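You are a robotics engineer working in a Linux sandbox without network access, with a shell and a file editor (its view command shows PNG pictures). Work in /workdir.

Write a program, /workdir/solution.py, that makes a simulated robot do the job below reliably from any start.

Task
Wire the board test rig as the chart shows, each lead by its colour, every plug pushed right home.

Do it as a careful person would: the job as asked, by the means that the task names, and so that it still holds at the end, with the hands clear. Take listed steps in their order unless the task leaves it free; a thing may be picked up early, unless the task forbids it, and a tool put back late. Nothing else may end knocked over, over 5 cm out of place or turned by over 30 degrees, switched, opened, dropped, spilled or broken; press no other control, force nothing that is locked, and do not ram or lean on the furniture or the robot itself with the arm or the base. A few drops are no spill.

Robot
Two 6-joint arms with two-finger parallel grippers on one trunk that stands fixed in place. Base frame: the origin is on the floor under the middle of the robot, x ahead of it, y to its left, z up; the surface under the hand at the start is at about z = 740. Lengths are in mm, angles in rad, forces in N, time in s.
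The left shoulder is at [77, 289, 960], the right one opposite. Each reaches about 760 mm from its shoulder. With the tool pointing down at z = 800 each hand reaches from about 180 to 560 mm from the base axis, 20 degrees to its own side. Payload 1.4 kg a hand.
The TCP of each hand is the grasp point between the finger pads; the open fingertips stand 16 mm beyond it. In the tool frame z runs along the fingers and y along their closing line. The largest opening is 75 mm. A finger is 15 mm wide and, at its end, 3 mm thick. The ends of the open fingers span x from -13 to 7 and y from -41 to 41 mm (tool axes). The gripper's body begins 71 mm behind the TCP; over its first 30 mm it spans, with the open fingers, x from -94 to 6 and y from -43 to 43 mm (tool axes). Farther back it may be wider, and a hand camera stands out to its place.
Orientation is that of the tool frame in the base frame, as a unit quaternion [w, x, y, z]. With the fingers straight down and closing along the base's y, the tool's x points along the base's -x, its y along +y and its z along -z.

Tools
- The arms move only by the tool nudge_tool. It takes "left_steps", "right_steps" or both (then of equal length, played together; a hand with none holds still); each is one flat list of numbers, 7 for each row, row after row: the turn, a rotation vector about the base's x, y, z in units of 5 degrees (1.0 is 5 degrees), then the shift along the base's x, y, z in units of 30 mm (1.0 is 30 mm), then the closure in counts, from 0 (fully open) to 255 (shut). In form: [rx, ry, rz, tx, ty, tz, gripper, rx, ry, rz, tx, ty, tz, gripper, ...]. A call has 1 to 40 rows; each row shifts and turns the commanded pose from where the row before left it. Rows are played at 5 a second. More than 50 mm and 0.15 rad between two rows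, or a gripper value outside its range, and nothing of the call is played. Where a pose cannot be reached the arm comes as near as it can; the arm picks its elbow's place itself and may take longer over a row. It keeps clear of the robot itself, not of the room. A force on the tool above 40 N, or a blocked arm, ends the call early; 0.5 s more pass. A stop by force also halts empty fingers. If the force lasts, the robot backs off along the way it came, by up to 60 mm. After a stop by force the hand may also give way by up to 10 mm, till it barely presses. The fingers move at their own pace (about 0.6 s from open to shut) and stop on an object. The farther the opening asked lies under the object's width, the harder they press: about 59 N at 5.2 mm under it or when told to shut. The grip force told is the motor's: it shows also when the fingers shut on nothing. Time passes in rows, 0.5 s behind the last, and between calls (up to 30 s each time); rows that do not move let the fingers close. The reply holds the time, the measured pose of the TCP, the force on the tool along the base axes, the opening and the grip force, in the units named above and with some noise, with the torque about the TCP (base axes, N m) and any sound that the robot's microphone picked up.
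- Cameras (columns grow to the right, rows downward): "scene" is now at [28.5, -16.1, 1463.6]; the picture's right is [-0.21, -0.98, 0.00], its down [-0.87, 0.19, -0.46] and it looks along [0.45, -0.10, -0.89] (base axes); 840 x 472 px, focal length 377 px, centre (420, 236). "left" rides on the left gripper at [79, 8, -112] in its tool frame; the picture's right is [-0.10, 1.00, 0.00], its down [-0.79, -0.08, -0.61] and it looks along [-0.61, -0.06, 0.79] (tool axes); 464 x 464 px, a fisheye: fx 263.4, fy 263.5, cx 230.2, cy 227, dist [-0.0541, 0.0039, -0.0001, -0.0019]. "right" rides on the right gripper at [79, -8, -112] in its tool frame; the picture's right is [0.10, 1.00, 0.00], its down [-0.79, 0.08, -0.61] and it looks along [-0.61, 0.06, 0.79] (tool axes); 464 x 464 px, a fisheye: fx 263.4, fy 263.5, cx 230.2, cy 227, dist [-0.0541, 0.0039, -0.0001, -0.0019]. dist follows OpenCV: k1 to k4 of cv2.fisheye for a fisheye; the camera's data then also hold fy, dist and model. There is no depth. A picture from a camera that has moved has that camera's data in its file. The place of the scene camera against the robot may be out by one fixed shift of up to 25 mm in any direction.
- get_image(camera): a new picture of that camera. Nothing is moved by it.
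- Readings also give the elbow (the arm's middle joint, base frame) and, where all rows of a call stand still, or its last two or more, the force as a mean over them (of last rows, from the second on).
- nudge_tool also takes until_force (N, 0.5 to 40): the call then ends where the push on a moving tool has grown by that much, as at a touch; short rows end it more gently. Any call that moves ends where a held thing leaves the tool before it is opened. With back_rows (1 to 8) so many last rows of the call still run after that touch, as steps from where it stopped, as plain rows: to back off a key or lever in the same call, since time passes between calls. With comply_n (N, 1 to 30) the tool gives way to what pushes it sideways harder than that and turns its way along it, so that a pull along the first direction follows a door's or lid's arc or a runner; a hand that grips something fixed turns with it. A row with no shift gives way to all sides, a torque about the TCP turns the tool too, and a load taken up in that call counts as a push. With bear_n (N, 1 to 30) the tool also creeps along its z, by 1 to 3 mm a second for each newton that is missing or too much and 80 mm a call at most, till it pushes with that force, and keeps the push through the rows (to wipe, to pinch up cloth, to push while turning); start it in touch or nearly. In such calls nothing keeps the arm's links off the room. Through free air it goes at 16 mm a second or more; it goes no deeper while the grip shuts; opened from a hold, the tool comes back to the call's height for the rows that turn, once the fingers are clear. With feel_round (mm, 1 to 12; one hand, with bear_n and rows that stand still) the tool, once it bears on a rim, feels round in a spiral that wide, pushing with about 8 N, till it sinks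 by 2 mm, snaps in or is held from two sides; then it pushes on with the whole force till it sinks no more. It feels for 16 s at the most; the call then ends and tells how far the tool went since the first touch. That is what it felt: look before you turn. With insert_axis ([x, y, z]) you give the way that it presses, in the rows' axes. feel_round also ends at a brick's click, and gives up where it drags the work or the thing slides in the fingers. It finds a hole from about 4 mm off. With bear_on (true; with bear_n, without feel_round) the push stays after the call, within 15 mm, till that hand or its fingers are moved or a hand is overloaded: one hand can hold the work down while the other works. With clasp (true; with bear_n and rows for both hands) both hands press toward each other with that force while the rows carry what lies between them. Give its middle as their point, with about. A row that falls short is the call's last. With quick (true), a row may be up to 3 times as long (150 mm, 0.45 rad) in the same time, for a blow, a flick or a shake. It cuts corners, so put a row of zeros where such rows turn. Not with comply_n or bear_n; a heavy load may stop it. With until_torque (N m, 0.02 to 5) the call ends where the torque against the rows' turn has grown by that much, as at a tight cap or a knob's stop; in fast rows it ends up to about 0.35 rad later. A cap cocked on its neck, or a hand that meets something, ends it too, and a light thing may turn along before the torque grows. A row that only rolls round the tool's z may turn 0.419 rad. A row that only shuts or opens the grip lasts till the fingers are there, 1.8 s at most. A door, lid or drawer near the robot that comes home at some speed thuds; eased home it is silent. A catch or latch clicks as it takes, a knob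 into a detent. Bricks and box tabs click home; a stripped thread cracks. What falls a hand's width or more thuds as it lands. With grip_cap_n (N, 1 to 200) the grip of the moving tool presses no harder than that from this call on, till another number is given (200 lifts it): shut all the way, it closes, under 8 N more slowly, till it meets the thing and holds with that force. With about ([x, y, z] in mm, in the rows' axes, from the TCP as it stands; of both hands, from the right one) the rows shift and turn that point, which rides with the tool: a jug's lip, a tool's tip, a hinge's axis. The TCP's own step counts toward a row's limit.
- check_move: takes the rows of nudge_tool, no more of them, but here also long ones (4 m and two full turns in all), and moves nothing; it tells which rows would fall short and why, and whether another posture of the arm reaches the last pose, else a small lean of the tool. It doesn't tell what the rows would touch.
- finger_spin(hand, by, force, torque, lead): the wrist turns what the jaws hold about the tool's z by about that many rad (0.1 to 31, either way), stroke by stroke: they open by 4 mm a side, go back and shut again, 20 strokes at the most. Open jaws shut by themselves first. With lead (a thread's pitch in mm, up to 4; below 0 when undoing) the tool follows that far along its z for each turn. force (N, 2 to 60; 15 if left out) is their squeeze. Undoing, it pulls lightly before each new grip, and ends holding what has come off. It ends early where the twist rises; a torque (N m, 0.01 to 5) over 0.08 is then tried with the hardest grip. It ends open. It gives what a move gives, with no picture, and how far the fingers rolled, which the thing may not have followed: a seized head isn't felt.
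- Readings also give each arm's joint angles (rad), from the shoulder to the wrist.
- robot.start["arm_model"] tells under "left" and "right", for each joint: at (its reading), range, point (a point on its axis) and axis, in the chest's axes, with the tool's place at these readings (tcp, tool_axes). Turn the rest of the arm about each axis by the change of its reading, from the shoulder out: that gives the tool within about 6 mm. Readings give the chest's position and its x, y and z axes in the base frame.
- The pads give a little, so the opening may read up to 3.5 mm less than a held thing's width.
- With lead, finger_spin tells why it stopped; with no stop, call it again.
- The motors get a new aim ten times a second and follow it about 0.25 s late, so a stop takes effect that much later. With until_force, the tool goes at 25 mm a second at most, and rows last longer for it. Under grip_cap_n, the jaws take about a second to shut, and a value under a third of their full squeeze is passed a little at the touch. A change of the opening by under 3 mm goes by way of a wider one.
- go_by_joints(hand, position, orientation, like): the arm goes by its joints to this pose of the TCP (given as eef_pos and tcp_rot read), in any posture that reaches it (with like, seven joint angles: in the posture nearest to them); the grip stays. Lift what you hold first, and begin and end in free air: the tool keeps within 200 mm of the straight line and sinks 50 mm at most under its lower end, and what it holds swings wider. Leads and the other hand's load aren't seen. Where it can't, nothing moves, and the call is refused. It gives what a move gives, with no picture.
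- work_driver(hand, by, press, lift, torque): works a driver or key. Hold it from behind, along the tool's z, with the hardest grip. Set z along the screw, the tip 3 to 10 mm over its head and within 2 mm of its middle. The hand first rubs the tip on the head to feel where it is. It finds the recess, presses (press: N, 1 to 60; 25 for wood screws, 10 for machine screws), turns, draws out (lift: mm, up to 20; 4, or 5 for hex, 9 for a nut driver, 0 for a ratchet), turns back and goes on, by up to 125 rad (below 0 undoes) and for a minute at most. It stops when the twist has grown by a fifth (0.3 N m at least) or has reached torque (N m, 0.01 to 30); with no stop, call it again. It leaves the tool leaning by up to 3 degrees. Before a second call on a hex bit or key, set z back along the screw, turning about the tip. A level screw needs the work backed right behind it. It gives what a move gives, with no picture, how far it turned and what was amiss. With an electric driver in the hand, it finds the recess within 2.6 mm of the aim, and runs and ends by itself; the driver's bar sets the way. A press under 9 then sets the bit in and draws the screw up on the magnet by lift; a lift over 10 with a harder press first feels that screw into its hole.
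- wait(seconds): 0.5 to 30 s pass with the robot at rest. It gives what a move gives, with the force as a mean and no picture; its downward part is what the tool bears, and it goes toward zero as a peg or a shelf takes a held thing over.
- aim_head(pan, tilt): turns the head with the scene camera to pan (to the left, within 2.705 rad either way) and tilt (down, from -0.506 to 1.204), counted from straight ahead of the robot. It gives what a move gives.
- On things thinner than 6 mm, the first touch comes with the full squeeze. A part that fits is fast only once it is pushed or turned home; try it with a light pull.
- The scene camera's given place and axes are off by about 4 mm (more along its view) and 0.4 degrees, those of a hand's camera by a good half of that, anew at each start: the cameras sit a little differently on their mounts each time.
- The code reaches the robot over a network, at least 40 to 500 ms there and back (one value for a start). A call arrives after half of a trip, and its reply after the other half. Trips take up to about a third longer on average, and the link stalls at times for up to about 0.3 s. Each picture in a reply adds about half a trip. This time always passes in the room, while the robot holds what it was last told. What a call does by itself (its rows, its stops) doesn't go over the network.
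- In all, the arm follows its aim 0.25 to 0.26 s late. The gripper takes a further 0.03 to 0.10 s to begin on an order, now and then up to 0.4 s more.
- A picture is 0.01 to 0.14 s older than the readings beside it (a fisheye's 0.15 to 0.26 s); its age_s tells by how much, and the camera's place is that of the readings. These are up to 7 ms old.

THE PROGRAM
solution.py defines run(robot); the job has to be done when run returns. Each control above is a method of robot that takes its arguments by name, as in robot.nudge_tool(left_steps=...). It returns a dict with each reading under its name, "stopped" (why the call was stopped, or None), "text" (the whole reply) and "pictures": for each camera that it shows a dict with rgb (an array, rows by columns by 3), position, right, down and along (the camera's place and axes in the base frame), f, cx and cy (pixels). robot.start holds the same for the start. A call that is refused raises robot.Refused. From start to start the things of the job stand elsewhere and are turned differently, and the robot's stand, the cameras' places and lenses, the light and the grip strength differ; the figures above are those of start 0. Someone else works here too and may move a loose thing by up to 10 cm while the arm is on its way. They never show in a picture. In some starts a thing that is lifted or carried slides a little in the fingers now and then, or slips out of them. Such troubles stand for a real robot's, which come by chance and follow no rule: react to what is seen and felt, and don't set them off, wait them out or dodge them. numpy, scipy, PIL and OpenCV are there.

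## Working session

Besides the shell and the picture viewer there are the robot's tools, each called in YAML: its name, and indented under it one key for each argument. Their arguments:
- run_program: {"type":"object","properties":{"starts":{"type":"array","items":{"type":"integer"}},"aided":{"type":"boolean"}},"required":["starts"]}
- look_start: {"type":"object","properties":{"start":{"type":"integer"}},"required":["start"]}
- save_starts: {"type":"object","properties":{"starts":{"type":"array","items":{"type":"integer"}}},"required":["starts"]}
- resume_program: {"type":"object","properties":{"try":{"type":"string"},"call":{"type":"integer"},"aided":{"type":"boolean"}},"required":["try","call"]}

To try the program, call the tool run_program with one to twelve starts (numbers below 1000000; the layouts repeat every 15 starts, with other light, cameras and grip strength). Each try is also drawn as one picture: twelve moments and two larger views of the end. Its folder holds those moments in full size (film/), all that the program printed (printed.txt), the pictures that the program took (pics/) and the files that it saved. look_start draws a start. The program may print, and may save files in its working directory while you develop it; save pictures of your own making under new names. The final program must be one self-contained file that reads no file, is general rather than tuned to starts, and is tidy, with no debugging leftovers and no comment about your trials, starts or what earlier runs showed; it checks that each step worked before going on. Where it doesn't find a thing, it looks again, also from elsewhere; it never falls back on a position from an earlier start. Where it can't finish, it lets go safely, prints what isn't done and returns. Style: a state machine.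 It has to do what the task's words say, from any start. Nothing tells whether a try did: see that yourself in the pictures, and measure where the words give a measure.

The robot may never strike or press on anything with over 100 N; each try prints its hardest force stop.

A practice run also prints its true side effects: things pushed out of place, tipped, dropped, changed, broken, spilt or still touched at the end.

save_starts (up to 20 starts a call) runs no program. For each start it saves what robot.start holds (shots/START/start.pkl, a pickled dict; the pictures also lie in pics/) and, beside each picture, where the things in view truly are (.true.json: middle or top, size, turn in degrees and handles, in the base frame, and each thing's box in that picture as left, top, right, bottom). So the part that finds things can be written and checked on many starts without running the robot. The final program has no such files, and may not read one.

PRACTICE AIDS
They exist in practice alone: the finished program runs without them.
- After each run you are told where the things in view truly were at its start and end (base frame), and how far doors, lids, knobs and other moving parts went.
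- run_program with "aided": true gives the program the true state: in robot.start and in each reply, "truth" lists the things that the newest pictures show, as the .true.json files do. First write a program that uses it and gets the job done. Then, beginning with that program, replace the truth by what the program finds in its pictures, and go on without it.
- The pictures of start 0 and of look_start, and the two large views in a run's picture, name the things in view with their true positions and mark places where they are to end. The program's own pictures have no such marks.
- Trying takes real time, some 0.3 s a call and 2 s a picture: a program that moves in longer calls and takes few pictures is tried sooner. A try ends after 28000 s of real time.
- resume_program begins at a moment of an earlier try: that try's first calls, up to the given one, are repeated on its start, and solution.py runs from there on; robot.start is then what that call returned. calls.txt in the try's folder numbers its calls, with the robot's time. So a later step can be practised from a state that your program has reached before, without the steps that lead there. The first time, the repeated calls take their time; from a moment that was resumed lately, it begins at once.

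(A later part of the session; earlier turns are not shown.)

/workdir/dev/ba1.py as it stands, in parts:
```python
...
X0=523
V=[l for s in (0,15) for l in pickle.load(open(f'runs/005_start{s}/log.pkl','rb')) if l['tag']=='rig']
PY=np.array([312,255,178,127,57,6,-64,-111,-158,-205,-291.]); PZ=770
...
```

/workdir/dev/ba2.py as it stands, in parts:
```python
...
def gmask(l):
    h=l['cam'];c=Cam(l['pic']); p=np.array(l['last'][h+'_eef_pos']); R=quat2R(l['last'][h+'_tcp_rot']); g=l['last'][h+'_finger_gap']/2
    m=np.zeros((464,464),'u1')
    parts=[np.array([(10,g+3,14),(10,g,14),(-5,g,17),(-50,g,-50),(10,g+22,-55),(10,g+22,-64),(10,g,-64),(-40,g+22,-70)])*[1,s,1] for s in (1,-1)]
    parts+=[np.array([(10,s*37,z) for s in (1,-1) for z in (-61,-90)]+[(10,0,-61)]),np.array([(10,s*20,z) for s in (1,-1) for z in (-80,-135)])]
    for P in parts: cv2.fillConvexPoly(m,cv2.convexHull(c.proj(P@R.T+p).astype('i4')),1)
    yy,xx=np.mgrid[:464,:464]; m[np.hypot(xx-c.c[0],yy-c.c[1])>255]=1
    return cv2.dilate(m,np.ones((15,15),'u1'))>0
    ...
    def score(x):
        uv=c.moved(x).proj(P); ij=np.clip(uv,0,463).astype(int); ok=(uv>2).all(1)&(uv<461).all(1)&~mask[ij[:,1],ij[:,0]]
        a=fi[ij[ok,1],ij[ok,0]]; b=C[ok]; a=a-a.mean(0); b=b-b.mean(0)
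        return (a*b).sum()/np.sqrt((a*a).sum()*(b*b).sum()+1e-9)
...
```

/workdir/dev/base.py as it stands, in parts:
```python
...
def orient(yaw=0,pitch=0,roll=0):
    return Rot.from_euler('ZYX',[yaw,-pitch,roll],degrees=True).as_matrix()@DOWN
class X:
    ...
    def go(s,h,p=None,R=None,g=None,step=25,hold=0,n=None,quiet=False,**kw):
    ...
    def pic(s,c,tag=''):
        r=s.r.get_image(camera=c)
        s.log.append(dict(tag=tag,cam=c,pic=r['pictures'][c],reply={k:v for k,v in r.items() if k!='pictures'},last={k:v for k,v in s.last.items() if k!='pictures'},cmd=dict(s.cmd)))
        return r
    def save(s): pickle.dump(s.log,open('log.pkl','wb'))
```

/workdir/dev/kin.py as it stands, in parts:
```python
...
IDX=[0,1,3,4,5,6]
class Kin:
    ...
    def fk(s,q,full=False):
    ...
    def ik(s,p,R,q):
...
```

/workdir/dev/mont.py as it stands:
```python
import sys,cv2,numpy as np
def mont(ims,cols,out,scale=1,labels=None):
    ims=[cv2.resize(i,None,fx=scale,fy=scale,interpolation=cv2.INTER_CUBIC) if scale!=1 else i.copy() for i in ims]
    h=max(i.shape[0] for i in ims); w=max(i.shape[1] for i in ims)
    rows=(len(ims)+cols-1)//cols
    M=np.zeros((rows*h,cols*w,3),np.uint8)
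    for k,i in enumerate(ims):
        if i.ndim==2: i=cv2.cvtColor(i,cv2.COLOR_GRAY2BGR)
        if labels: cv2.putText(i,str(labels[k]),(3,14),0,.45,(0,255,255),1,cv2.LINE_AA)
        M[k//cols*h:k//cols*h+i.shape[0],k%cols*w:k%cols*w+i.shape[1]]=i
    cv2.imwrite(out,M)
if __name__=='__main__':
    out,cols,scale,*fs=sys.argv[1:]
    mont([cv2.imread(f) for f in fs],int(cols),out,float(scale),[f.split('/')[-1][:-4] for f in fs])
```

```bash
cd /workdir; mkdir -p src; cat > src/a_head.py <<'EOF'
"""Wire the board test rig as its chart shows.

Everything is planned in the rig's frame: x into the front panels, y to the left along them,
z up from the bench, origin under the PHONE port.  Lengths are in mm, angles in rad.
The arms' readings are some degrees off, so each hand picture is registered to the panels,
and that gives the hand's true pose.
"""
import time
from collections import namedtuple

import cv2
import numpy as np
from scipy import ndimage
from scipy.spatial.transform import Rotation

BENCH_Z = 740.0
HANDS = ("left", "right")
X, Y, Z = np.eye(3)

EOF
cat > src/b_geom.py <<'EOF'

# ---------------------------------------------------------------- poses and cameras

def turn(rotvec):
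    return Rotation.from_rotvec(rotvec).as_matrix()


def unit(v):
    return v / (np.linalg.norm(v, axis=-1, keepdims=True) + 1e-12)


def wrap(angle):
    return (angle + np.pi) % (2 * np.pi) - np.pi


class Pose:
    """A rigid placement: the axes as the columns of R, the origin at p."""

    def __init__(self, R, p):
        self.R, self.p = np.asarray(R, float), np.asarray(p, float)

    def __matmul__(self, other):
        return Pose(self.R @ other.R, self.R @ other.p + self.p)

    def __call__(self, points):
        return np.asarray(points, float) @ self.R.T + self.p

    def inv(self):
        return Pose(self.R.T, -self.R.T @ self.p)

    def moved(self, step):
        """Turned about its own origin by step[:3] and shifted by step[3:6], in the outer axes."""
        return Pose(turn(step[:3]) @ self.R, self.p + step[3:6])

    def shifted(self, shift):
        return Pose(self.R, self.p + shift)

    def step_to(self, other):
        return np.r_[Rotation.from_matrix(other.R @ self.R.T).as_rotvec(), other.p - self.p]


class View:
    """A picture with its lens and its camera's pose."""

    def __init__(self, picture):
        self.rgb = np.asarray(picture["rgb"])[..., :3].astype(np.float32)
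        self.smooth = cv2.GaussianBlur(self.rgb, (0, 0), 0.7)
        self.focal = np.array([picture["f"], picture.get("fy", picture["f"])])
        self.centre = np.array([picture["cx"], picture["cy"]])
        self.fisheye = picture.get("dist") if picture.get("model") == "fisheye" else None
        axes = np.array([picture[k] for k in ("right", "down", "along")]).T
        self.told = Pose(Rotation.from_matrix(axes).as_matrix(), picture["position"])
        self.pose = self.told
        self.size = np.array(self.rgb.shape[1::-1])
        self.hidden = np.zeros(self.rgb.shape[:2], bool)

    def bend(self, angle):
        k, a = self.fisheye, np.minimum(angle * angle, 1.7)
        return 1 + a * (k[0] + a * (k[1] + a * (k[2] + a * k[3])))

    def project(self, points, pose=None):
        pose = pose or self.pose
        q = (np.asarray(points, float) - pose.p) @ pose.R
        if self.fisheye is None:
            return self.centre + self.focal * q[..., :2] / np.maximum(q[..., 2:], 1e-3)
        r = np.hypot(q[..., 0], q[..., 1]) + 1e-9
        angle = np.arctan2(r, q[..., 2])
        return self.centre + self.focal * q[..., :2] * (angle * self.bend(angle) / r)[..., None]

    def sample(self, image, pixels, mode=cv2.INTER_LINEAR):
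        pixels = np.clip(pixels, -1e4, 1e4).astype(np.float32)
        if pixels.ndim == 2:
            return self.sample(image, pixels[:, None], mode)[:, 0]
        return cv2.remap(image, pixels[..., 0], pixels[..., 1], mode, borderMode=cv2.BORDER_REPLICATE)

    def sees(self, pixels):
        inside = ((pixels > 3) & (pixels < self.size - 4)).all(-1)
        at = np.clip(pixels, 0, self.size - 1).astype(int)
        return inside & ~self.hidden[at[..., 1], at[..., 0]]

    def cover(self, parts, margin, pose=None):
        """The pixels that the convex parts cover, widened by the margin."""
        pose = pose or self.pose
        mask = np.zeros(self.rgb.shape[:2], np.uint8)
        for part in parts:
            part = np.asarray(part, float)
            part = part[(part - pose.p) @ pose.R[:, 2] > 5]
            if len(part) > 2:
                outline = np.clip(self.project(part, pose), -5000, 5000).round().astype(np.int32)
                cv2.fillConvexPoly(mask, cv2.convexHull(outline), 1)
        return cv2.dilate(mask, disc(margin)) > 0


def disc(radius):
    return cv2.getStructuringElement(cv2.MORPH_ELLIPSE, (2 * radius + 1, 2 * radius + 1))


def tones(rgb):
    """Brightness, redness and blueness on a log scale, so that shade changes only the first."""
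    log = np.log(np.asarray(rgb, np.float32) + 15)
    return np.stack([0.6 * log.mean(-1), log[..., 0] - log[..., 1], log[..., 2] - log[..., 1]], -1)


def search_best(score, spread, rounds=8, tries=120):
    """Cross-entropy search for the step, of about the given spread, that scores highest."""
    rng = np.random.default_rng(0)
    spread = np.asarray(spread, float)
    mean, width = np.zeros(len(spread)), np.ones(len(spread))
    for _ in range(rounds):
        steps = mean + width * rng.standard_normal((tries, len(spread)))
        scores = np.array([score(s * spread) for s in steps]) - 0.004 * (steps ** 2).sum(1)
        best = steps[np.argsort(-scores)[:tries // 10]]
        mean, width = best.mean(0), 0.7 * best.std(0) + 0.3 * width
    return mean * spread

EOF
cat > src/c_rig.py <<'EOF'

# ---------------------------------------------------------------- the rig

Box = namedtuple("Box", "y width height depth colour")
Port = namedtuple("Port", "box y kind")

BOXES = {
    "supply": Box(271, 118.5, 82, 80, (175, 170, 155)),
    "meter": Box(143, 98.5, 72, 80, (25, 85, 135)),
    "programmer": Box(25, 98.5, 62, 80, (170, 55, 35)),
    "tester": Box(-138, 188.5, 62, 140, (42, 46, 43)),
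    "speaker": Box(-292, 81, 82, 80, (95, 95, 92)),
}
PORTS = {
    "supply 12 V": Port("supply", 299, "barrel"),
    "supply 4 V": Port("supply", 243, "barrel"),
    "meter IN": Port("meter", 168, "barrel"),
    "meter OUT": Port("meter", 118, "barrel"),
    "programmer PC": Port("programmer", 50, "usb-a"),
    "programmer PHONE": Port("programmer", 0, "usb-a"),
    "tester POWER": Port("tester", -69, "barrel"),
    "tester DATA": Port("tester", -115, "usb-c"),
    "tester MIC": Port("tester", -161, "jack"),
    "tester AUDIO": Port("tester", -207, "jack"),
    "speaker IN": Port("speaker", -292, "jack"),
}
DISPLAYS = {"supply": (86.3, 53.9, 77.9, (25, 30, 25)), "meter": (72, 53.9, 67.8, (100, 112, 75))}
PORT_Z, RING_RADIUS = 28.0, 10.5
RING_COLOUR, MAT_COLOUR = np.array([135., 135, 130]), np.array([90., 110, 80])


def box_corners(box):
    return np.array([(x, box.y + s * box.width / 2, z)
                     for x in (0, box.depth) for s in (-1, 1) for z in (0, box.height)])


def rig_edges():
    """Points on the rig's edges, with direction, outward side, colour step and spread in pixels."""
    rows = []

    def line(start, end, outward, inner, outer, spread):
        start, end = np.array(start, float), np.array(end, float)
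        count = max(3, int(np.linalg.norm(end - start) / 6))
        for t in (np.arange(count) + 0.5) / count:
            rows.append([*(start + t * (end - start)), *unit(end - start), *outward, *(outer - inner), spread])

    for port in PORTS.values():
        for angle in np.radians(np.arange(45, 316, 15)):
            outward = np.sin(angle) * Y + np.cos(angle) * Z
            rows.append([*(port.y * Y + PORT_Z * Z + RING_RADIUS * outward), *np.cross(X, outward), *outward,
                         *(BOXES[port.box].colour - RING_COLOUR), 0.25])
    for name, box in BOXES.items():
        colour, top = np.array(box.colour, float), box.height
        left, right = box.y + box.width / 2, box.y - box.width / 2
        line((0, left - 5, 0), (0, right + 5, 0), -Z, colour, MAT_COLOUR, 0.7)
        if name != "supply":
            line((0, left - 5, top), (0, right + 5, top), Z, colour, 1.25 * colour, 1.2)
        for y, outward in ((left, Y), (right, -Y)):
            line((0, y, 5), (0, y, top - 5), outward, colour, 0.45 * colour + 0.15 * MAT_COLOUR, 1.2)
        if name in DISPLAYS:
            width, low, high, screen = DISPLAYS[name]
            left, right, screen = box.y + width / 2, box.y - width / 2, np.array(screen, float)
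            for z, outward in ((low, -Z), (high, Z)):
                line((0, left - 3, z), (0, right + 3, z), outward, screen, colour, 0.35)
            for y, outward in ((left, Y), (right, -Y)):
                line((0, y, low + 3), (0, y, high - 3), outward, screen, colour, 0.35)
    rows = np.array(rows)
    return rows[:, 0:3], rows[:, 3:6], rows[:, 6:9], rows[:, 9:12], rows[:, 12]


def rig_patches():
    """Points on the panels, on the tops and on the mat before them, with the tones they should show."""
    points, colours = [], []
    for y in np.arange(-360, 360, 6.0):
        for x in (-9, -18, -27):
            points.append((x, y, 0))
            colours.append(MAT_COLOUR)
        for name, box in BOXES.items():
            if abs(y - box.y) > box.width / 2:
                continue
            width, low, high, screen = DISPLAYS.get(name, (0, 0, 0, None))
            for z in np.arange(2.5, box.height, 5):
                on_ring = any(np.hypot(y - p.y, z - PORT_Z) < RING_RADIUS for p in PORTS.values())
                on_screen = abs(y - box.y) < width / 2 and low < z < high
                points.append((0, y, z))
                colours.append(RING_COLOUR if on_ring else screen if on_screen else box.colour)
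            for x in (8, 24, 40):
                points.append((x, y, box.height))
                colours.append(1.2 * np.array(box.colour))
    return np.array(points, float), tones(np.array(colours, float))


EDGES, PATCHES = rig_edges(), rig_patches()


def rig_likeness(view, pose, image):
    """Correlation between the rig's colours and the toned picture, seen from that pose."""
    pixels = view.project(PATCHES[0], pose)
    seen = view.sees(pixels)
    if seen.sum() < 120:
        return 0.0
    at = pixels[seen].round().astype(int)
    found, wanted = image[at[:, 1], at[:, 0]], PATCHES[1][seen]
    found, wanted = found - found.mean(0), wanted - wanted.mean(0)
    return float((found * wanted).sum() / np.sqrt((found ** 2).sum() * (wanted ** 2).sum() + 1e-9))


def find_edges(view, pixels, normals, steps, reach):
    """Along each normal, the offset of the strongest change of colour in the sense of the step."""
    along = np.arange(-reach - 1, reach + 1.01, 0.5)
    lines = pixels[:, None] + along[:, None] * normals[:, None]
    aside = (normals[:, ::-1] * [-1, 1])[:, None]
    profile = sum(view.sample(view.smooth, lines + k * aside, cv2.INTER_CUBIC) for k in (-1, 0, 1)) / 3
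    change = profile[:, 2:] - profile[:, :-2]
    match = np.einsum("nsc,nc->ns", change, unit(steps))
    row, k = np.arange(len(pixels)), match[:, 1:-1].argmax(1) + 1
    before, peak, after = match[row, k - 1], match[row, k], match[row, k + 1]
    found = (peak >= np.maximum(before, after)) & (peak > 2) & (peak > 0.6 * np.linalg.norm(change[row, k], axis=1))
    return along[1:-1][k] + 0.25 * (before - after) / np.minimum(before - 2 * peak + after, -1e-6), found


def fit_rig_edges(view, guess, spread):
    """The camera pose at which the rig's edges lie on the picture's, its covariance, and the share that fits."""
    pose = view.pose
    prior = np.diag(1 / np.r_[spread, 0.3] ** 2)
    for reach in (7, 5, 3, 2, 2):
        seen = view.sees(view.project(EDGES[0], pose))
        if seen.sum() < 40:
            return pose, np.diag(spread ** 2), 0.0
        points, along, outward, steps, sigma = (column[seen] for column in EDGES)
        pixels = view.project(points, pose)
        normals = unit(view.project(points + 0.5 * along, pose) - pixels)[:, ::-1] * [1, -1]
        normals *= np.sign(((view.project(points + 0.5 * outward, pose) - pixels) * normals).sum(1))[:, None]
        offsets, found = find_edges(view, pixels, normals, steps, reach)
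        slopes = [((view.project(points, pose.moved(1e-4 * e)) - pixels) * normals).sum(1) / 1e-4 for e in np.eye(6)]
        slopes = np.stack(slopes + [np.sign(steps.sum(1))], 1)  # the last unknown: bright sides bleed into dark ones
        step, sigma, so_far = np.zeros(7), sigma + 0.04 * reach, np.r_[guess.step_to(pose), 0]
        for k in range(12):
            misfit = (slopes @ step - offsets) / sigma
            weights = found / (sigma * (1 + (misfit / max(1.7, 1.5 * reach * 0.8 ** k)) ** 2)) ** 2
            information = slopes.T @ (weights[:, None] * slopes) / 4 + prior
            step = np.linalg.solve(information, slopes.T @ (weights * offsets) / 4 - prior @ so_far)
        pose = pose.moved(step)
    sharp = sigma < 0.5
    share = (found & (np.abs(slopes @ step - offsets) < 0.7))[sharp].sum() / max(sharp.sum(), 40)
    return pose, np.linalg.inv(information)[:6, :6], share


def register(view, guess, spread):
    """Set the view's pose in the rig's frame from the panels.  Gives its covariance, or None if they aren't found."""
    spread = np.asarray(spread, float)
    image = cv2.GaussianBlur(tones(view.rgb), (0, 0), 1.5)
    for search in (spread[0] > 0.02, True):
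        view.pose = guess
        if search:
            spread = np.maximum(spread, [0.025] * 3 + [4] * 3)
            view.pose = guess.moved(search_best(lambda s: rig_likeness(view, guess.moved(s), image), spread))
        pose, covariance, share = fit_rig_edges(view, guess, spread)
        view.share, view.likeness = share, rig_likeness(view, pose, image)
        if share > 0.5 and view.likeness > 0.5:
            view.pose = pose
            return covariance
    view.pose = guess
    return None

EOF
cat > dev/lib.py <<'EOF'
import glob,pickle,sys
src=''.join(open(f).read() for f in sorted(glob.glob('/workdir/src/*.py')))
exec(compile(src,'built','exec'),globals())
from mont import mont
np.set_printoptions(precision=2, suppress=True, linewidth=200)
def quat2R(q): return Rotation.from_quat([q[1],q[2],q[3],q[0]]).as_matrix()
def bgr(a,g=1): return (255*(np.clip(a,0,255)/255)**g).astype('u1')[...,::-1].copy()
EOF
cat > dev/t1.py <<'EOF'
from lib import *
import time
def gparts(g):
    g=g/2
    parts=[np.array([(10,g+3,14),(10,g,14),(-5,g,17),(-50,g,-50),(10,g+22,-55),(10,g+22,-64),(10,g,-64),(-40,g+22,-70)])*[1,s,1] for s in (1,-1)]
    parts+=[np.array([(10,s*37,z) for s in (1,-1) for z in (-61,-90)]+[(10,0,-61)]),np.array([(10,s*20,z) for s in (1,-1) for z in (-80,-135)])]
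    return parts
Vs=[]
for f in ['runs/003_start0','runs/005_start0','runs/005_start15']:
  for l in pickle.load(open(f+'/log.pkl','rb')):
    h=l['cam']
    if h=='scene' or l['tag'][:1]=='g': continue
    v=View(l['pic']); T=Pose(quat2R(l['last'][h+'_tcp_rot']),l['last'][h+'_eef_pos'])
    v.hidden=v.cover([T(p) for p in gparts(l['last'][h+'_finger_gap'])],7); yy,xx=np.mgrid[:464,:464]; v.hidden|=np.hypot(xx-v.centre[0],yy-v.centre[1])>255
    t=time.time(); g=v.told.shifted([-518,-3,-740]); C=register(v,g,[.05,.05,.05,7,7,7])
    print(h[0],round(v.share,2),round(v.likeness,2),end=' | ')
    if C is not None: Vs.append((f,h,v))
pickle.dump([(f,h,v.pose.R,v.pose.p,v.rgb.astype('u1'),v.hidden) for f,h,v in Vs],open('dev/t1.pkl','wb'))
print(time.time()-t)
P=[(414,200,24,6),(437,149,24,6),(338,2,-19,6),(448,-12,13,4.5),(460,-67,13,4.5),(476,-255,-3,5.5),(473,-311,-3,5.5)]
ims=[]
for x,y,a,z in P:
    c=np.array([x-520,y,z]); R=turn([0,0,np.radians(a)])
    u,w=np.meshgrid(np.arange(20,-20,-.16),np.arange(38,-38,-.16)); G=np.stack([w,u,0*u],-1)@R.T+c
    sc=[(v.sees(v.project(G[::20,::20])).mean()**3*(unit(v.pose.p-c)[2])**2/np.linalg.norm(v.pose.p-c)*(1 if h=='right' else .7)) for f,h,v in Vs]
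    o=np.argsort(sc)[::-1][:2]
    ims.append([bgr(Vs[i][2].sample(Vs[i][2].rgb,Vs[i][2].project(G),cv2.INTER_CUBIC),.7) for i in o])
    for im,i in zip(ims[-1],o):
        cv2.drawMarker(im,(125,237),(255,255,255),0,10); cv2.putText(im,str(((Vs[i][2].pose.p-c)@R).astype(int)),(2,465),0,.45,(255,255,255))
        for k in range(-30,40,10): cv2.line(im,(0,int((38-k)/.16)),(15,int((38-k)/.16)),(255,255,255))
mont([i[0] for i in ims]+[i[1] for i in ims],7,'v/a.png')
EOF
python3 dev/t1.py
```

```text
l 0.99 0.89 | l 0.99 0.86 | l 0.96 0.85 | l 0.99 0.81 | l 0.87 0.86 | l 0.94 0.82 | r 0.96 0.8 | r 0.98 0.8 | r 0.54 0.83 | r 1.0 0.82 | r 1.0 0.84 | r 1.0 0.8 | r 1.0 0.53 | r 1.0 0.7 | r 1.0 0.78 | r 0.99 0.85 | r 1.0 0.84 | r 1.0 0.86 | r 0.98 0.84 | r 0.97 0.85 | r 0.94 0.86 | r 0.95 0.87 | r 0.94 0.87 | r 0.92 0.88 | r 0.94 0.88 | r 0.99 0.86 | l 1.0 0.79 | l 0.97 0.88 | l 0.98 0.88 | l 0.99 0.89 | l 0.99 0.87 | l 0.99 0.88 | l 1.0 0.85 | l 0.94 0.87 | l 0.96 0.87 | r 1.0 0.39 | r 1.0 0.63 | r 1.0 0.75 | r 1.0 0.82 | r 1.0 0.81 | r 0.99 0.83 | r 0.99 0.79 | r 0.99 0.81 | r 0.94 0.8 | r 0.95 0.83 | r 0.94 0.82 | r 0.83 0.81 | r 0.94 0.85 | r 1.0 0.82 | l 1.0 0.77 | l 1.0 0.86 | l 0.99 0.83 | l 1.0 0.87 | l 0.99 0.83 | l 1.0 0.86 | l 1.0 0.79 | l 0.97 0.84 | l 0.98 0.84 | 0.4118363857269287
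```

View /workdir/v/a.png

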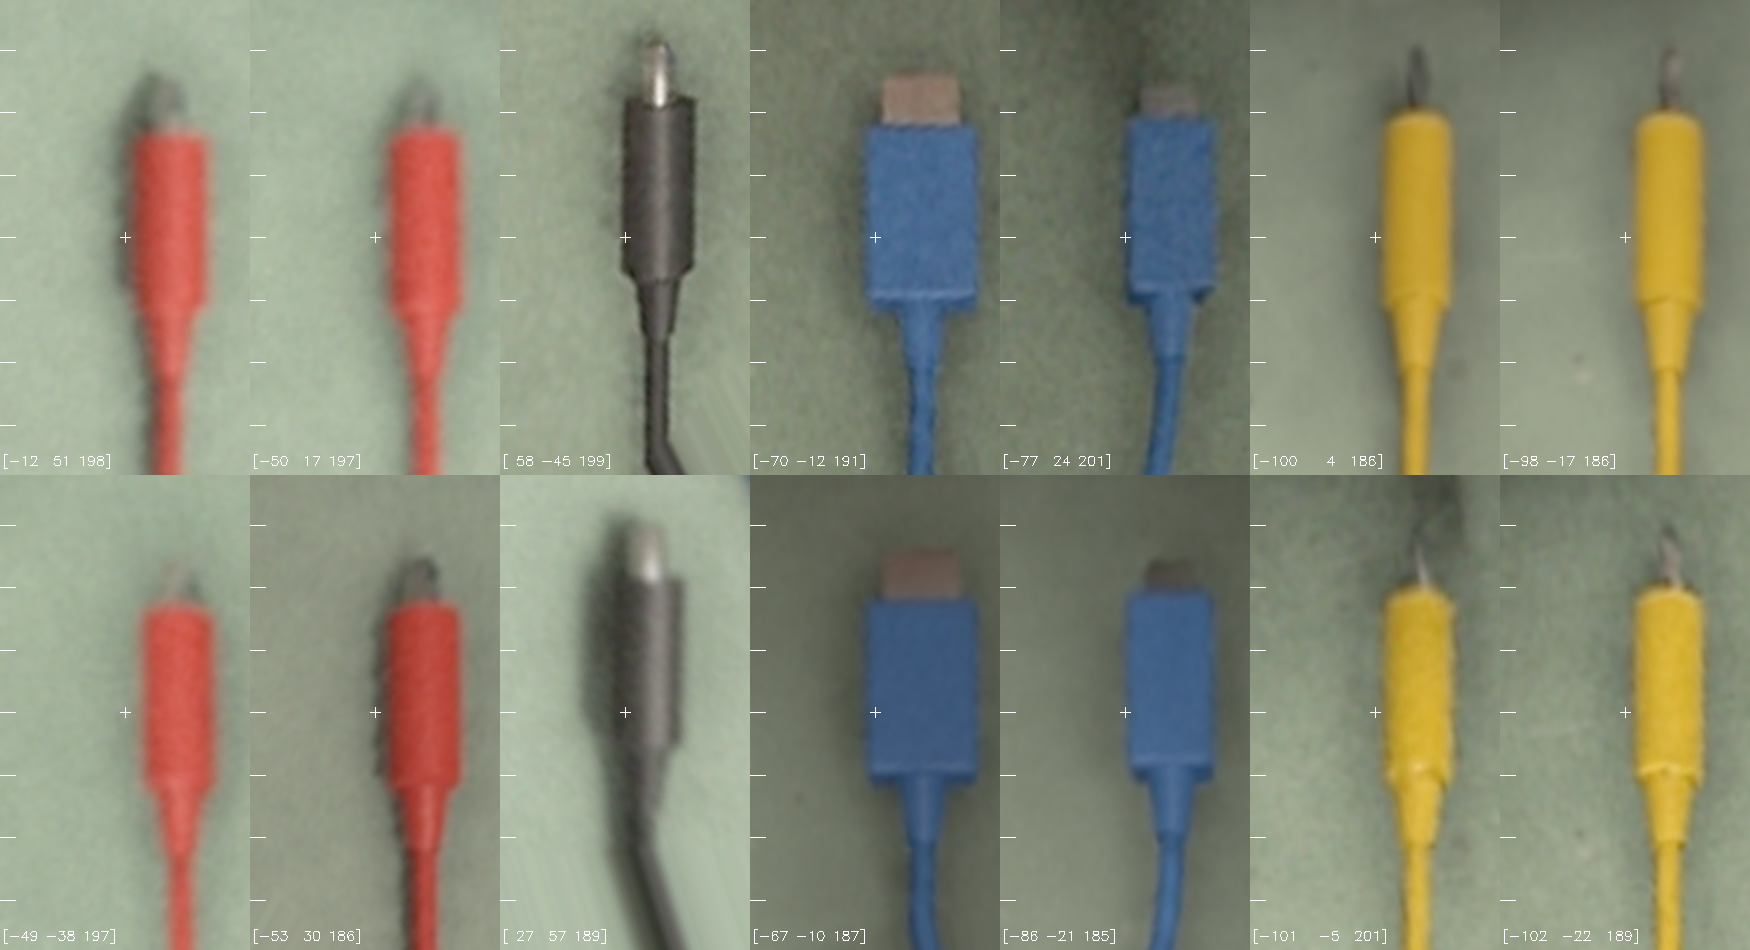

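```bash
cd /workdir; cat dev/base.py > solution.py; cat >> solution.py <<'EOF'
def run(robot):
    x=X(robot)
    x.go('left',[200,400,1000],orient(),quiet=True)
    x.go('right',[470,-100,790],orient(0,30),g=215,quiet=True)
    p=np.array([480,-100,785.])
    x.go('right',p,hold=1,quiet=True); x.pic('right','s')
    for ax in (2,1,0):
        for d in [1]*7+[-1]*10+[1]*3:
            p=p+np.eye(3)[ax]*d
            x.go('right',p,hold=1,quiet=True); x.pic('right','s')
    for k in range(2):
        x.last=robot.wait(seconds=3); x.pic('right','w')
    x.save()
EOF
```

```text
(no output)
```

run_program:
  starts: [0]

```text
start 0: the program ran to its end; ended at 81 s after 128 calls; force stops 0; side effects: none; picture: runs/006_start0/film.png
truly, at the start (base frame, mm): red lead middle [344.0, 137.0, 743.0]; red plug middle [414.0, 200.0, 746.0], turned -66.0 degrees; red plug middle [437.0, 149.0, 746.0], turned -66.0 degrees; black lead middle [245.0, 6.0, 742.0]; black plug middle [338.0, 2.0, 746.0], turned -109.0 degrees; black plug middle [319.0, -51.0, 746.0], turned -110.0 degrees; blue lead middle [365.0, -48.0, 743.0]; blue plug middle [448.0, -12.0, 744.0], turned -77.0 degrees; blue plug middle [460.0, -67.0, 744.0], turned -77.0 degrees; yellow lead middle [384.0, -278.0, 743.0]; yellow plug middle [476.0, -255.0, 745.0], turned -93.0 degrees; yellow plug middle [473.0, -311.0, 745.0], turned -93.0 degrees; orange back cover middle [416.0, -500.0, 768.0], turned -90.0 degrees
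truly, at the end (base frame, mm): red lead middle [344.0, 137.0, 743.0]; red plug middle [414.0, 200.0, 746.0], turned -66.0 degrees; red plug middle [437.0, 149.0, 746.0], turned -66.0 degrees; black lead middle [245.0, 6.0, 742.0]; black plug middle [338.0, 2.0, 746.0], turned -109.0 degrees; black plug middle [319.0, -51.0, 746.0], turned -110.0 degrees; blue lead middle [365.0, -48.0, 743.0]; blue plug middle [448.0, -12.0, 744.0], turned -77.0 degrees; blue plug middle [460.0, -67.0, 744.0], turned -77.0 degrees; yellow lead middle [384.0, -278.0, 743.0]; yellow plug middle [476.0, -255.0, 745.0], turned -93.0 degrees; yellow plug middle [473.0, -311.0, 745.0], turned -93.0 degrees; wiring chart middle [806.0, 64.0, 873.0], turned -89.0 degrees; rugged phone middle [435.0, -500.0, 759.0], turned -90.0 degrees; orange back cover middle [416.0, -500.0, 768.0], turned -90.0 degrees
```

```bash
cd /workdir; cat >> dev/lib.py <<'EOF'
def gparts(g):
    g=g/2
    parts=[np.array([(10,g+3,14),(10,g,14),(-5,g,17),(-50,g,-50),(10,g+22,-55),(10,g+22,-64),(10,g,-64),(-40,g+22,-70)])*[1,s,1] for s in (1,-1)]
    parts+=[np.array([(10,s*37,z) for s in (1,-1) for z in (-61,-90)]+[(10,0,-61)]),np.array([(10,s*20,z) for s in (1,-1) for z in (-80,-135)])]
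    return parts
EOF
cat > dev/t2.py <<'EOF'
from lib import *
from kin import *
st=pickle.load(open('shots/0/start.pkl','rb')); h='right'; K=Kin(st['arm_model'][h])
L=pickle.load(open('runs/006_start0/log.pkl','rb')); E=None
for l in L:
    v=View(l['pic']); T=Pose(quat2R(l['last'][h+'_tcp_rot']),l['last'][h+'_eef_pos'])
    v.hidden=v.cover([T(p) for p in gparts(l['last'][h+'_finger_gap'])],7); yy,xx=np.mgrid[:464,:464]; v.hidden|=np.hypot(xx-v.centre[0],yy-v.centre[1])>255
    g=v.told.shifted([-518,-7,-740])
    C=register(v,g,[.05,.05,.05,7,7,7]) if E is None else register(v,g.moved(E),[.01,.01,.01,3,3,3])
    if E is None: M=v.told.inv()@T
    E=g.step_to(v.pose); true=v.pose@M; rd=g@M
    q=np.array(l['last'][h+'_joint angles'])[IDX]; qc,_=K.ik(*l['cmd'][h],q); J=K.fk(q)[2]
    tau=J.T@np.r_[np.array(l['last'][h+'_wrist_force'])/1000,l['last'][h+'_wrist_torque']]
    o=np.array([480,-100,785])
    print((l['cmd'][h][0]-o).astype(int),'rd',(T.p-o).round(1),'hid',(true.p-rd.p).round(2),np.degrees(E[:3]).round(2),'dq',(1000*(qc-q)).round().astype(int),'tau',tau.round(1))
EOF
python3 dev/t2.py
```

```text
[0 0 0] rd [-2.8 -0.2 -0.6] hid [ 0.06 -4.97  0.23] [-4.11 -0.6   2.25] dq [ -4   7 -14   7  -4  -7] tau [ 0.2  0.6  0.9  0.5 -0.1  0. ]
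[0 0 1] rd [-0.7  0.4  1.2] hid [-0.05 -4.96  0.04] [-4.12 -0.6   2.22] dq [ -2   5 -10   9  -4  -7] tau [ 0.3  0.5  1.1  0.7 -0.1 -0. ]
[0 0 2] rd [-0.4  0.8  1.7] hid [ 0.07 -4.94 -0.11] [-4.13 -0.6   2.2 ] dq [-2  3 -8  9 -4 -7] tau [ 0.1  0.4  1.   0.6 -0.1 -0. ]
[0 0 3] rd [-0.1  0.8  2.7] hid [ 0.02 -5.    0.01] [-4.14 -0.57  2.21] dq [-2  1 -3  7 -4 -7] tau [ 0.4  0.1  0.5  0.3 -0.1 -0. ]
[0 0 4] rd [0.2 1.1 3.6] hid [ 0.15 -5.2  -0.03] [-4.15 -0.55  2.21] dq [-2 -2 -1  6 -4 -7] tau [ 0.5  0.3  0.5  0.3 -0.2  0. ]
[0 0 5] rd [0.  0.8 3.6] hid [ 0.07 -5.11 -0.06] [-4.16 -0.49  2.22] dq [-2 -4 -2  7 -4 -7] tau [ 0.1  0.3  0.2  0.  -0.1  0.1]
[0 0 6] rd [-0.3  0.7  3.7] hid [ 0.02 -5.21  0.03] [-4.15 -0.47  2.22] dq [-2 -6 -3  7 -4 -7] tau [-0.1  0.7  0.6  0.3  0.   0. ]
[0 0 7] rd [-0.7  0.4  3.4] hid [ 0.39 -5.5  -0.19] [-4.14 -0.42  2.21] dq [-2 -6 -4  6 -4 -7] tau [ 0.2  0.1 -0.1 -0.1 -0.1  0.1]
[0 0 6] rd [-0.6  0.1  3.4] hid [ 0.23 -5.16 -0.05] [-4.13 -0.38  2.23] dq [-2 -6 -3  3 -4 -7] tau [-0.   0.   0.1  0.1  0.1  0. ]
[0 0 5] rd [-0.5  0.1  3.4] hid [ 0.24 -5.16 -0.03] [-4.14 -0.38  2.23] dq [-2 -4  0  0 -4 -7] tau [ 0.   0.2  0.3  0.2 -0.   0. ]
[0 0 4] rd [-0.4  0.4  3.5] hid [ 0.36 -5.45 -0.  ] [-4.14 -0.35  2.22] dq [-2 -2  1 -3 -4 -7] tau [-0.2  0.3  0.6  0.3  0.1 -0. ]
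[0 0 3] rd [0.5 1.3 3.7] hid [ 0.13 -5.12  0.04] [-4.14 -0.39  2.19] dq [-2  1  2  0 -4 -7] tau [ 0.1  0.5  0.6  0.3 -0.  -0. ]
[0 0 2] rd [0.9 1.2 3.7] hid [ 0.02 -4.71  0.21] [-4.12 -0.44  2.23] dq [-2  3  3  0 -4 -7] tau [ 0.1 -0.3  0.6  0.5 -0.   0. ]
[0 0 1] rd [1.1 1.5 3.5] hid [ 0.4  -5.11  0.1 ] [-4.15 -0.43  2.17] dq [-2  3  4 -1 -4 -7] tau [ 0.4 -0.4 -0.4 -0.2 -0.1  0. ]
[0 0 0] rd [1.2 1.4 2.9] hid [ 0.33 -5.4   0.04] [-4.15 -0.44  2.15] dq [-2  5  3 -3 -4 -7] tau [ 0.7  0.4  0.3  0.1 -0.3  0. ]
[ 0  0 -1] rd [1.1 1.8 2.2] hid [ 0.62 -5.73  0.3 ] [-4.15 -0.5   2.14] dq [-4  5  4 -3 -4 -7] tau [ 0.3 -0.5 -0.2 -0.  -0.1  0. ]
[ 0  0 -2] rd [0.8 1.6 0.7] hid [ 0.25 -5.45  0.23] [-4.15 -0.5   2.18] dq [-2  5  5 -4 -4 -7] tau [-0.1 -0.1  0.2  0.2  0.1 -0. ]
[ 0  0 -3] rd [1.1 1.6 0.7] hid [ 0.21 -5.34  0.24] [-4.16 -0.5   2.19] dq [-2  7  3 -5 -4 -7] tau [ 0.  -0.1  0.1  0.1  0.  -0. ]
[ 0  0 -2] rd [1.1 1.6 0.7] hid [ 0.2  -5.36  0.32] [-4.16 -0.51  2.18] dq [-2  5  3 -2 -4 -7] tau [ 0.3 -0.5 -0.5 -0.2 -0.1  0.1]
[ 0  0 -1] rd [1.  1.9 0.8] hid [ 0.38 -5.67  0.18] [-4.16 -0.53  2.15] dq [-4  2  2  1 -4 -7] tau [ 0.1  0.1  0.1  0.1 -0.   0. ]
[0 0 0] rd [0.9 1.9 0.9] hid [ 0.37 -5.69  0.08] [-4.15 -0.52  2.16] dq [-4  0  1  2 -4 -7] tau [ 0.   0.3  0.2  0.  -0.   0.1]
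[0 1 0] rd [0.7 2.  0.8] hid [ 0.41 -5.85  0.21] [-4.16 -0.54  2.13] dq [-2  2  0  4 -3 -5] tau [-0.1 -0.2  0.2  0.2  0.1 -0. ]
[0 2 0] rd [0.7 2.8 1.6] hid [ 0.94 -6.5  -0.07] [-4.17 -0.57  2.06] dq [-2  3 -1  4 -2 -4] tau [ 0.2  0.2 -0.  -0.1 -0.1  0.1]
[0 3 0] rd [1.  3.3 1.8] hid [ 1.07 -6.82  0.04] [-4.16 -0.57  2.04] dq [ 0  3 -1  3 -1 -2] tau [-0.1  0.5  1.   0.6  0.  -0.1]
[0 4 0] rd [1.6 3.8 2.5] hid [ 1.01 -6.94 -0.05] [-4.15 -0.54  2.01] dq [2 4 1 1 0 0] tau [-0.4  0.2  0.8  0.6  0.2 -0.1]
[0 5 0] rd [1.2 5.  2.5] hid [ 0.93 -7.06  0.17] [-4.16 -0.52  1.99] dq [ 1  6 -2  2  0  0] tau [-0.   0.3  0.8  0.5  0.  -0. ]
[0 6 0] rd [1.6 6.5 2.1] hid [ 1.09 -7.1   0.02] [-4.16 -0.53  1.99] dq [1 4 2 2 1 1] tau [-0.2 -0.2  0.4  0.4  0.1 -0. ]
[0 7 0] rd [1.4 7.4 2.3] hid [ 1.2  -7.2  -0.02] [-4.15 -0.55  2.01] dq [1 6 1 3 2 1] tau [-0.1  0.1  0.6  0.4  0.  -0.1]
[0 6 0] rd [1.5 7.2 2.4] hid [ 1.05 -7.03 -0.14] [-4.16 -0.55  2.02] dq [-1  4  4  1  1 -1] tau [-0.3  0.1  0.2  0.1  0.1 -0.1]
[0 5 0] rd [1.8 7.  2.7] hid [ 0.83 -6.62 -0.16] [-4.15 -0.55  2.08] dq [-1  3  5 -1  0 -3] tau [ 0.3 -0.2 -0.3 -0.1 -0.1  0. ]
[0 4 0] rd [1.3 5.7 1.9] hid [ 0.42 -5.89 -0.03] [-4.15 -0.52  2.12] dq [-1  1  6 -2 -1 -5] tau [ 0.8 -0.4 -0.7 -0.4 -0.3  0.1]
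[0 3 0] rd [1.5 5.3 1.8] hid [ 0.15 -5.35  0.08] [-4.14 -0.51  2.18] dq [-3  0  8 -3 -2 -7] tau [-0.4 -0.3 -0.3 -0.1  0.1 -0. ]
[0 2 0] rd [0.5 4.1 0.1] hid [ 0.15 -5.02 -0.05] [-4.16 -0.5   2.23] dq [-3 -2  6 -1 -3 -7] tau [-0.2  0.1 -0.1 -0.1  0.   0. ]
[0 1 0] rd [0.9 3.4 0.4] hid [-0.11 -4.95 -0.14] [-4.14 -0.52  2.23] dq [-4 -3  9 -3 -4 -8] tau [-0.   0.2 -0.1 -0.1 -0.   0. ]
[0 0 0] rd [ 1.   1.6 -0.1] hid [ 0.12 -4.84  0.01] [-4.15 -0.56  2.23] dq [-2 -5  8 -3 -5 -7] tau [ 0.1 -0.3 -0.7 -0.5 -0.1  0.1]
[ 0 -1  0] rd [1.7 0.8 0.1] hid [-0.05 -5.04 -0.46] [-4.15 -0.53  2.22] dq [-2 -6 11 -4 -6 -7] tau [ 0.4  0.1 -0.5 -0.4 -0.1  0.1]
[ 0 -2  0] rd [ 0.1 -0.7 -1.7] hid [-0.12 -4.71 -0.59] [-4.17 -0.5   2.24] dq [-4 -8  5 -1 -6 -9] tau [ 0.4  0.  -0.6 -0.4 -0.2  0.1]
[ 0 -3  0] rd [ 0.1 -0.9 -1.9] hid [-0.01 -4.79 -0.25] [-4.15 -0.56  2.24] dq [ -5  -9   8  -3  -7 -11] tau [ 0.3 -0.1 -0.6 -0.4 -0.1  0.1]
[ 0 -2  0] rd [ 0.1 -1.  -1.9] hid [ 0.05 -4.7  -0.21] [-4.14 -0.54  2.24] dq [-3 -8  5 -1 -6 -9] tau [ 0.   0.5  0.2 -0.  -0.   0.1]
[ 0 -1  0] rd [-0.1 -0.5 -1.9] hid [ 0.24 -5.22 -0.19] [-4.15 -0.56  2.19] dq [-2 -6  3  1 -6 -7] tau [ 0.2  0.3  0.3  0.1 -0.1  0.1]
[0 0 0] rd [-0.5  0.1 -2.2] hid [ 0.49 -5.68 -0.16] [-4.15 -0.59  2.17] dq [-2 -5  0  2 -5 -5] tau [-0.4  0.7  0.7  0.3  0.1 -0. ]
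[1 0 0] rd [ 0.4  0.1 -1.4] hid [ 0.55 -5.66 -0.12] [-4.14 -0.53  2.16] dq [-1 -2 -2  2 -5 -6] tau [-0.2  0.7  0.7  0.3  0.  -0. ]
[2 0 0] rd [ 1.1  0.4 -0.7] hid [ 0.16 -5.33 -0.15] [-4.15 -0.56  2.19] dq [-2  1 -3  2 -6 -7] tau [-0.   0.1  0.2  0.1  0.  -0. ]
[3 0 0] rd [2.9 0.8 0.9] hid [ 0.23 -4.94 -0.11] [-4.16 -0.55  2.21] dq [-3  3 -3  3 -5 -8] tau [ 0.5  0.1  0.5  0.3 -0.2  0. ]
[4 0 0] rd [4.7 1.3 1.4] hid [ 0.01 -4.82  0.11] [-4.14 -0.55  2.23] dq [-3  4 -1  5 -6 -7] tau [ 0.4  0.5  0.7  0.4 -0.1  0.1]
[5 0 0] rd [6.2 1.6 1.9] hid [-0.13 -4.89  0.15] [-4.17 -0.5   2.2 ] dq [-3  2  3  1 -6 -8] tau [ 0.1  0.6  1.3  0.8 -0.  -0. ]
[6 0 0] rd [7.1 1.3 2.5] hid [-0.11 -4.67  0.27] [-4.15 -0.47  2.2 ] dq [-4  5  0  2 -7 -8] tau [ 0.2  0.2  0.7  0.5 -0.1  0. ]
[7 0 0] rd [8.  1.6 2.2] hid [ 0.13 -4.72  0.08] [-4.16 -0.43  2.22] dq [-5  3  1  2 -7 -9] tau [ 0.5  0.5  1.1  0.6 -0.2  0.1]
[6 0 0] rd [7.9 1.5 2.3] hid [ 0.08 -4.71  0.01] [-4.15 -0.41  2.22] dq [-4  0  6 -2 -7 -8] tau [ 0.1  0.4  0.8  0.4  0.  -0. ]
[5 0 0] rd [6.6 1.1 1.2] hid [ 0.02 -5.15 -0.12] [-4.16 -0.4   2.19] dq [-3 -2  6 -2 -6 -7] tau [ 0.  -0.1 -0.4 -0.3  0.   0.1]
[4 0 0] rd [ 4.8  0.7 -0.1] hid [ 0.2  -5.53 -0.1 ] [-4.18 -0.45  2.16] dq [-3 -3  4 -2 -6 -6] tau [ 0.1  0.9  1.1  0.5 -0.1 -0. ]
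[3 0 0] rd [ 4.1  0.8 -0.7] hid [ 0.32 -5.83 -0.08] [-4.15 -0.48  2.14] dq [-2 -6  7 -4 -5 -6] tau [ 0.1  0.2 -0.2 -0.2 -0.   0. ]
[2 0 0] rd [ 1.9  0.  -2.5] hid [ 0.54 -5.97 -0.14] [-4.16 -0.49  2.15] dq [-1 -8  5 -3 -5 -5] tau [ 0.1 -0.  -0.5 -0.3 -0.   0. ]
[1 0 0] rd [ 0.5 -1.  -3.6] hid [ 0.53 -6.33 -0.07] [-4.16 -0.46  2.12] dq [ 0 -9  2  0 -4 -4] tau [-0.1  0.3  0.7  0.4  0.1  0. ]
[0 0 0] rd [ 0.2 -0.3 -2.3] hid [ 0.83 -6.39  0.06] [-4.15 -0.5   2.09] dq [ 0 -9  5 -2 -4 -3] tau [ 0.1 -0.  -0.5 -0.3 -0.1  0. ]
[-1  0  0] rd [-1.  -0.6 -3.6] hid [ 0.88 -6.76 -0.28] [-4.16 -0.48  2.03] dq [  1 -11   5   1  -3  -2] tau [ 0.1  0.6 -0.  -0.2 -0.1  0. ]
[-2  0  0] rd [-2.3 -0.8 -2.5] hid [ 1.14 -6.97 -0.45] [-4.17 -0.56  2.04] dq [ 0 -7  3 -3 -3 -1] tau [-0.5 -0.  -0.6 -0.4  0.2 -0. ]
[-3  0  0] rd [-2.9  0.  -2.2] hid [ 1.1  -7.18 -0.33] [-4.16 -0.6   2.02] dq [-1 -8  7 -5 -3 -2] tau [-0.4  0.4 -0.2 -0.2  0.1 -0.1]
[-2  0  0] rd [-2.8 -0.1 -2.3] hid [ 1.03 -7.01 -0.27] [-4.15 -0.59  2.05] dq [-2 -5  2 -3 -4 -3] tau [-0.1 -0.2 -0.5 -0.3  0.  -0. ]
[-1  0  0] rd [-2.4 -0.1 -1.9] hid [ 0.73 -6.6  -0.27] [-4.15 -0.56  2.08] dq [-3 -4 -1 -1 -3 -4] tau [ 0.1  0.2  0.6  0.4 -0.  -0. ]
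[0 0 0] rd [-1.5  0.  -1.6] hid [ 1.   -6.64 -0.35] [-4.14 -0.59  2.09] dq [-2 -2 -4  0 -4 -5] tau [-0.2  0.2  0.3  0.2  0.1 -0. ]
[0 0 0] rd [-1.4  0.1 -1.4] hid [ 1.   -6.64 -0.37] [-4.15 -0.57  2.1 ] dq [-2 -2 -4  0 -4 -5] tau [-0.4  0.4  0.7  0.4  0.2 -0.1]
[0 0 0] rd [-1.3  0.2 -1.3] hid [ 0.97 -6.62 -0.37] [-4.15 -0.56  2.09] dq [-2 -2 -4  0 -4 -5] tau [-0.1 -0.1 -0.  -0.   0.1 -0. ]
```

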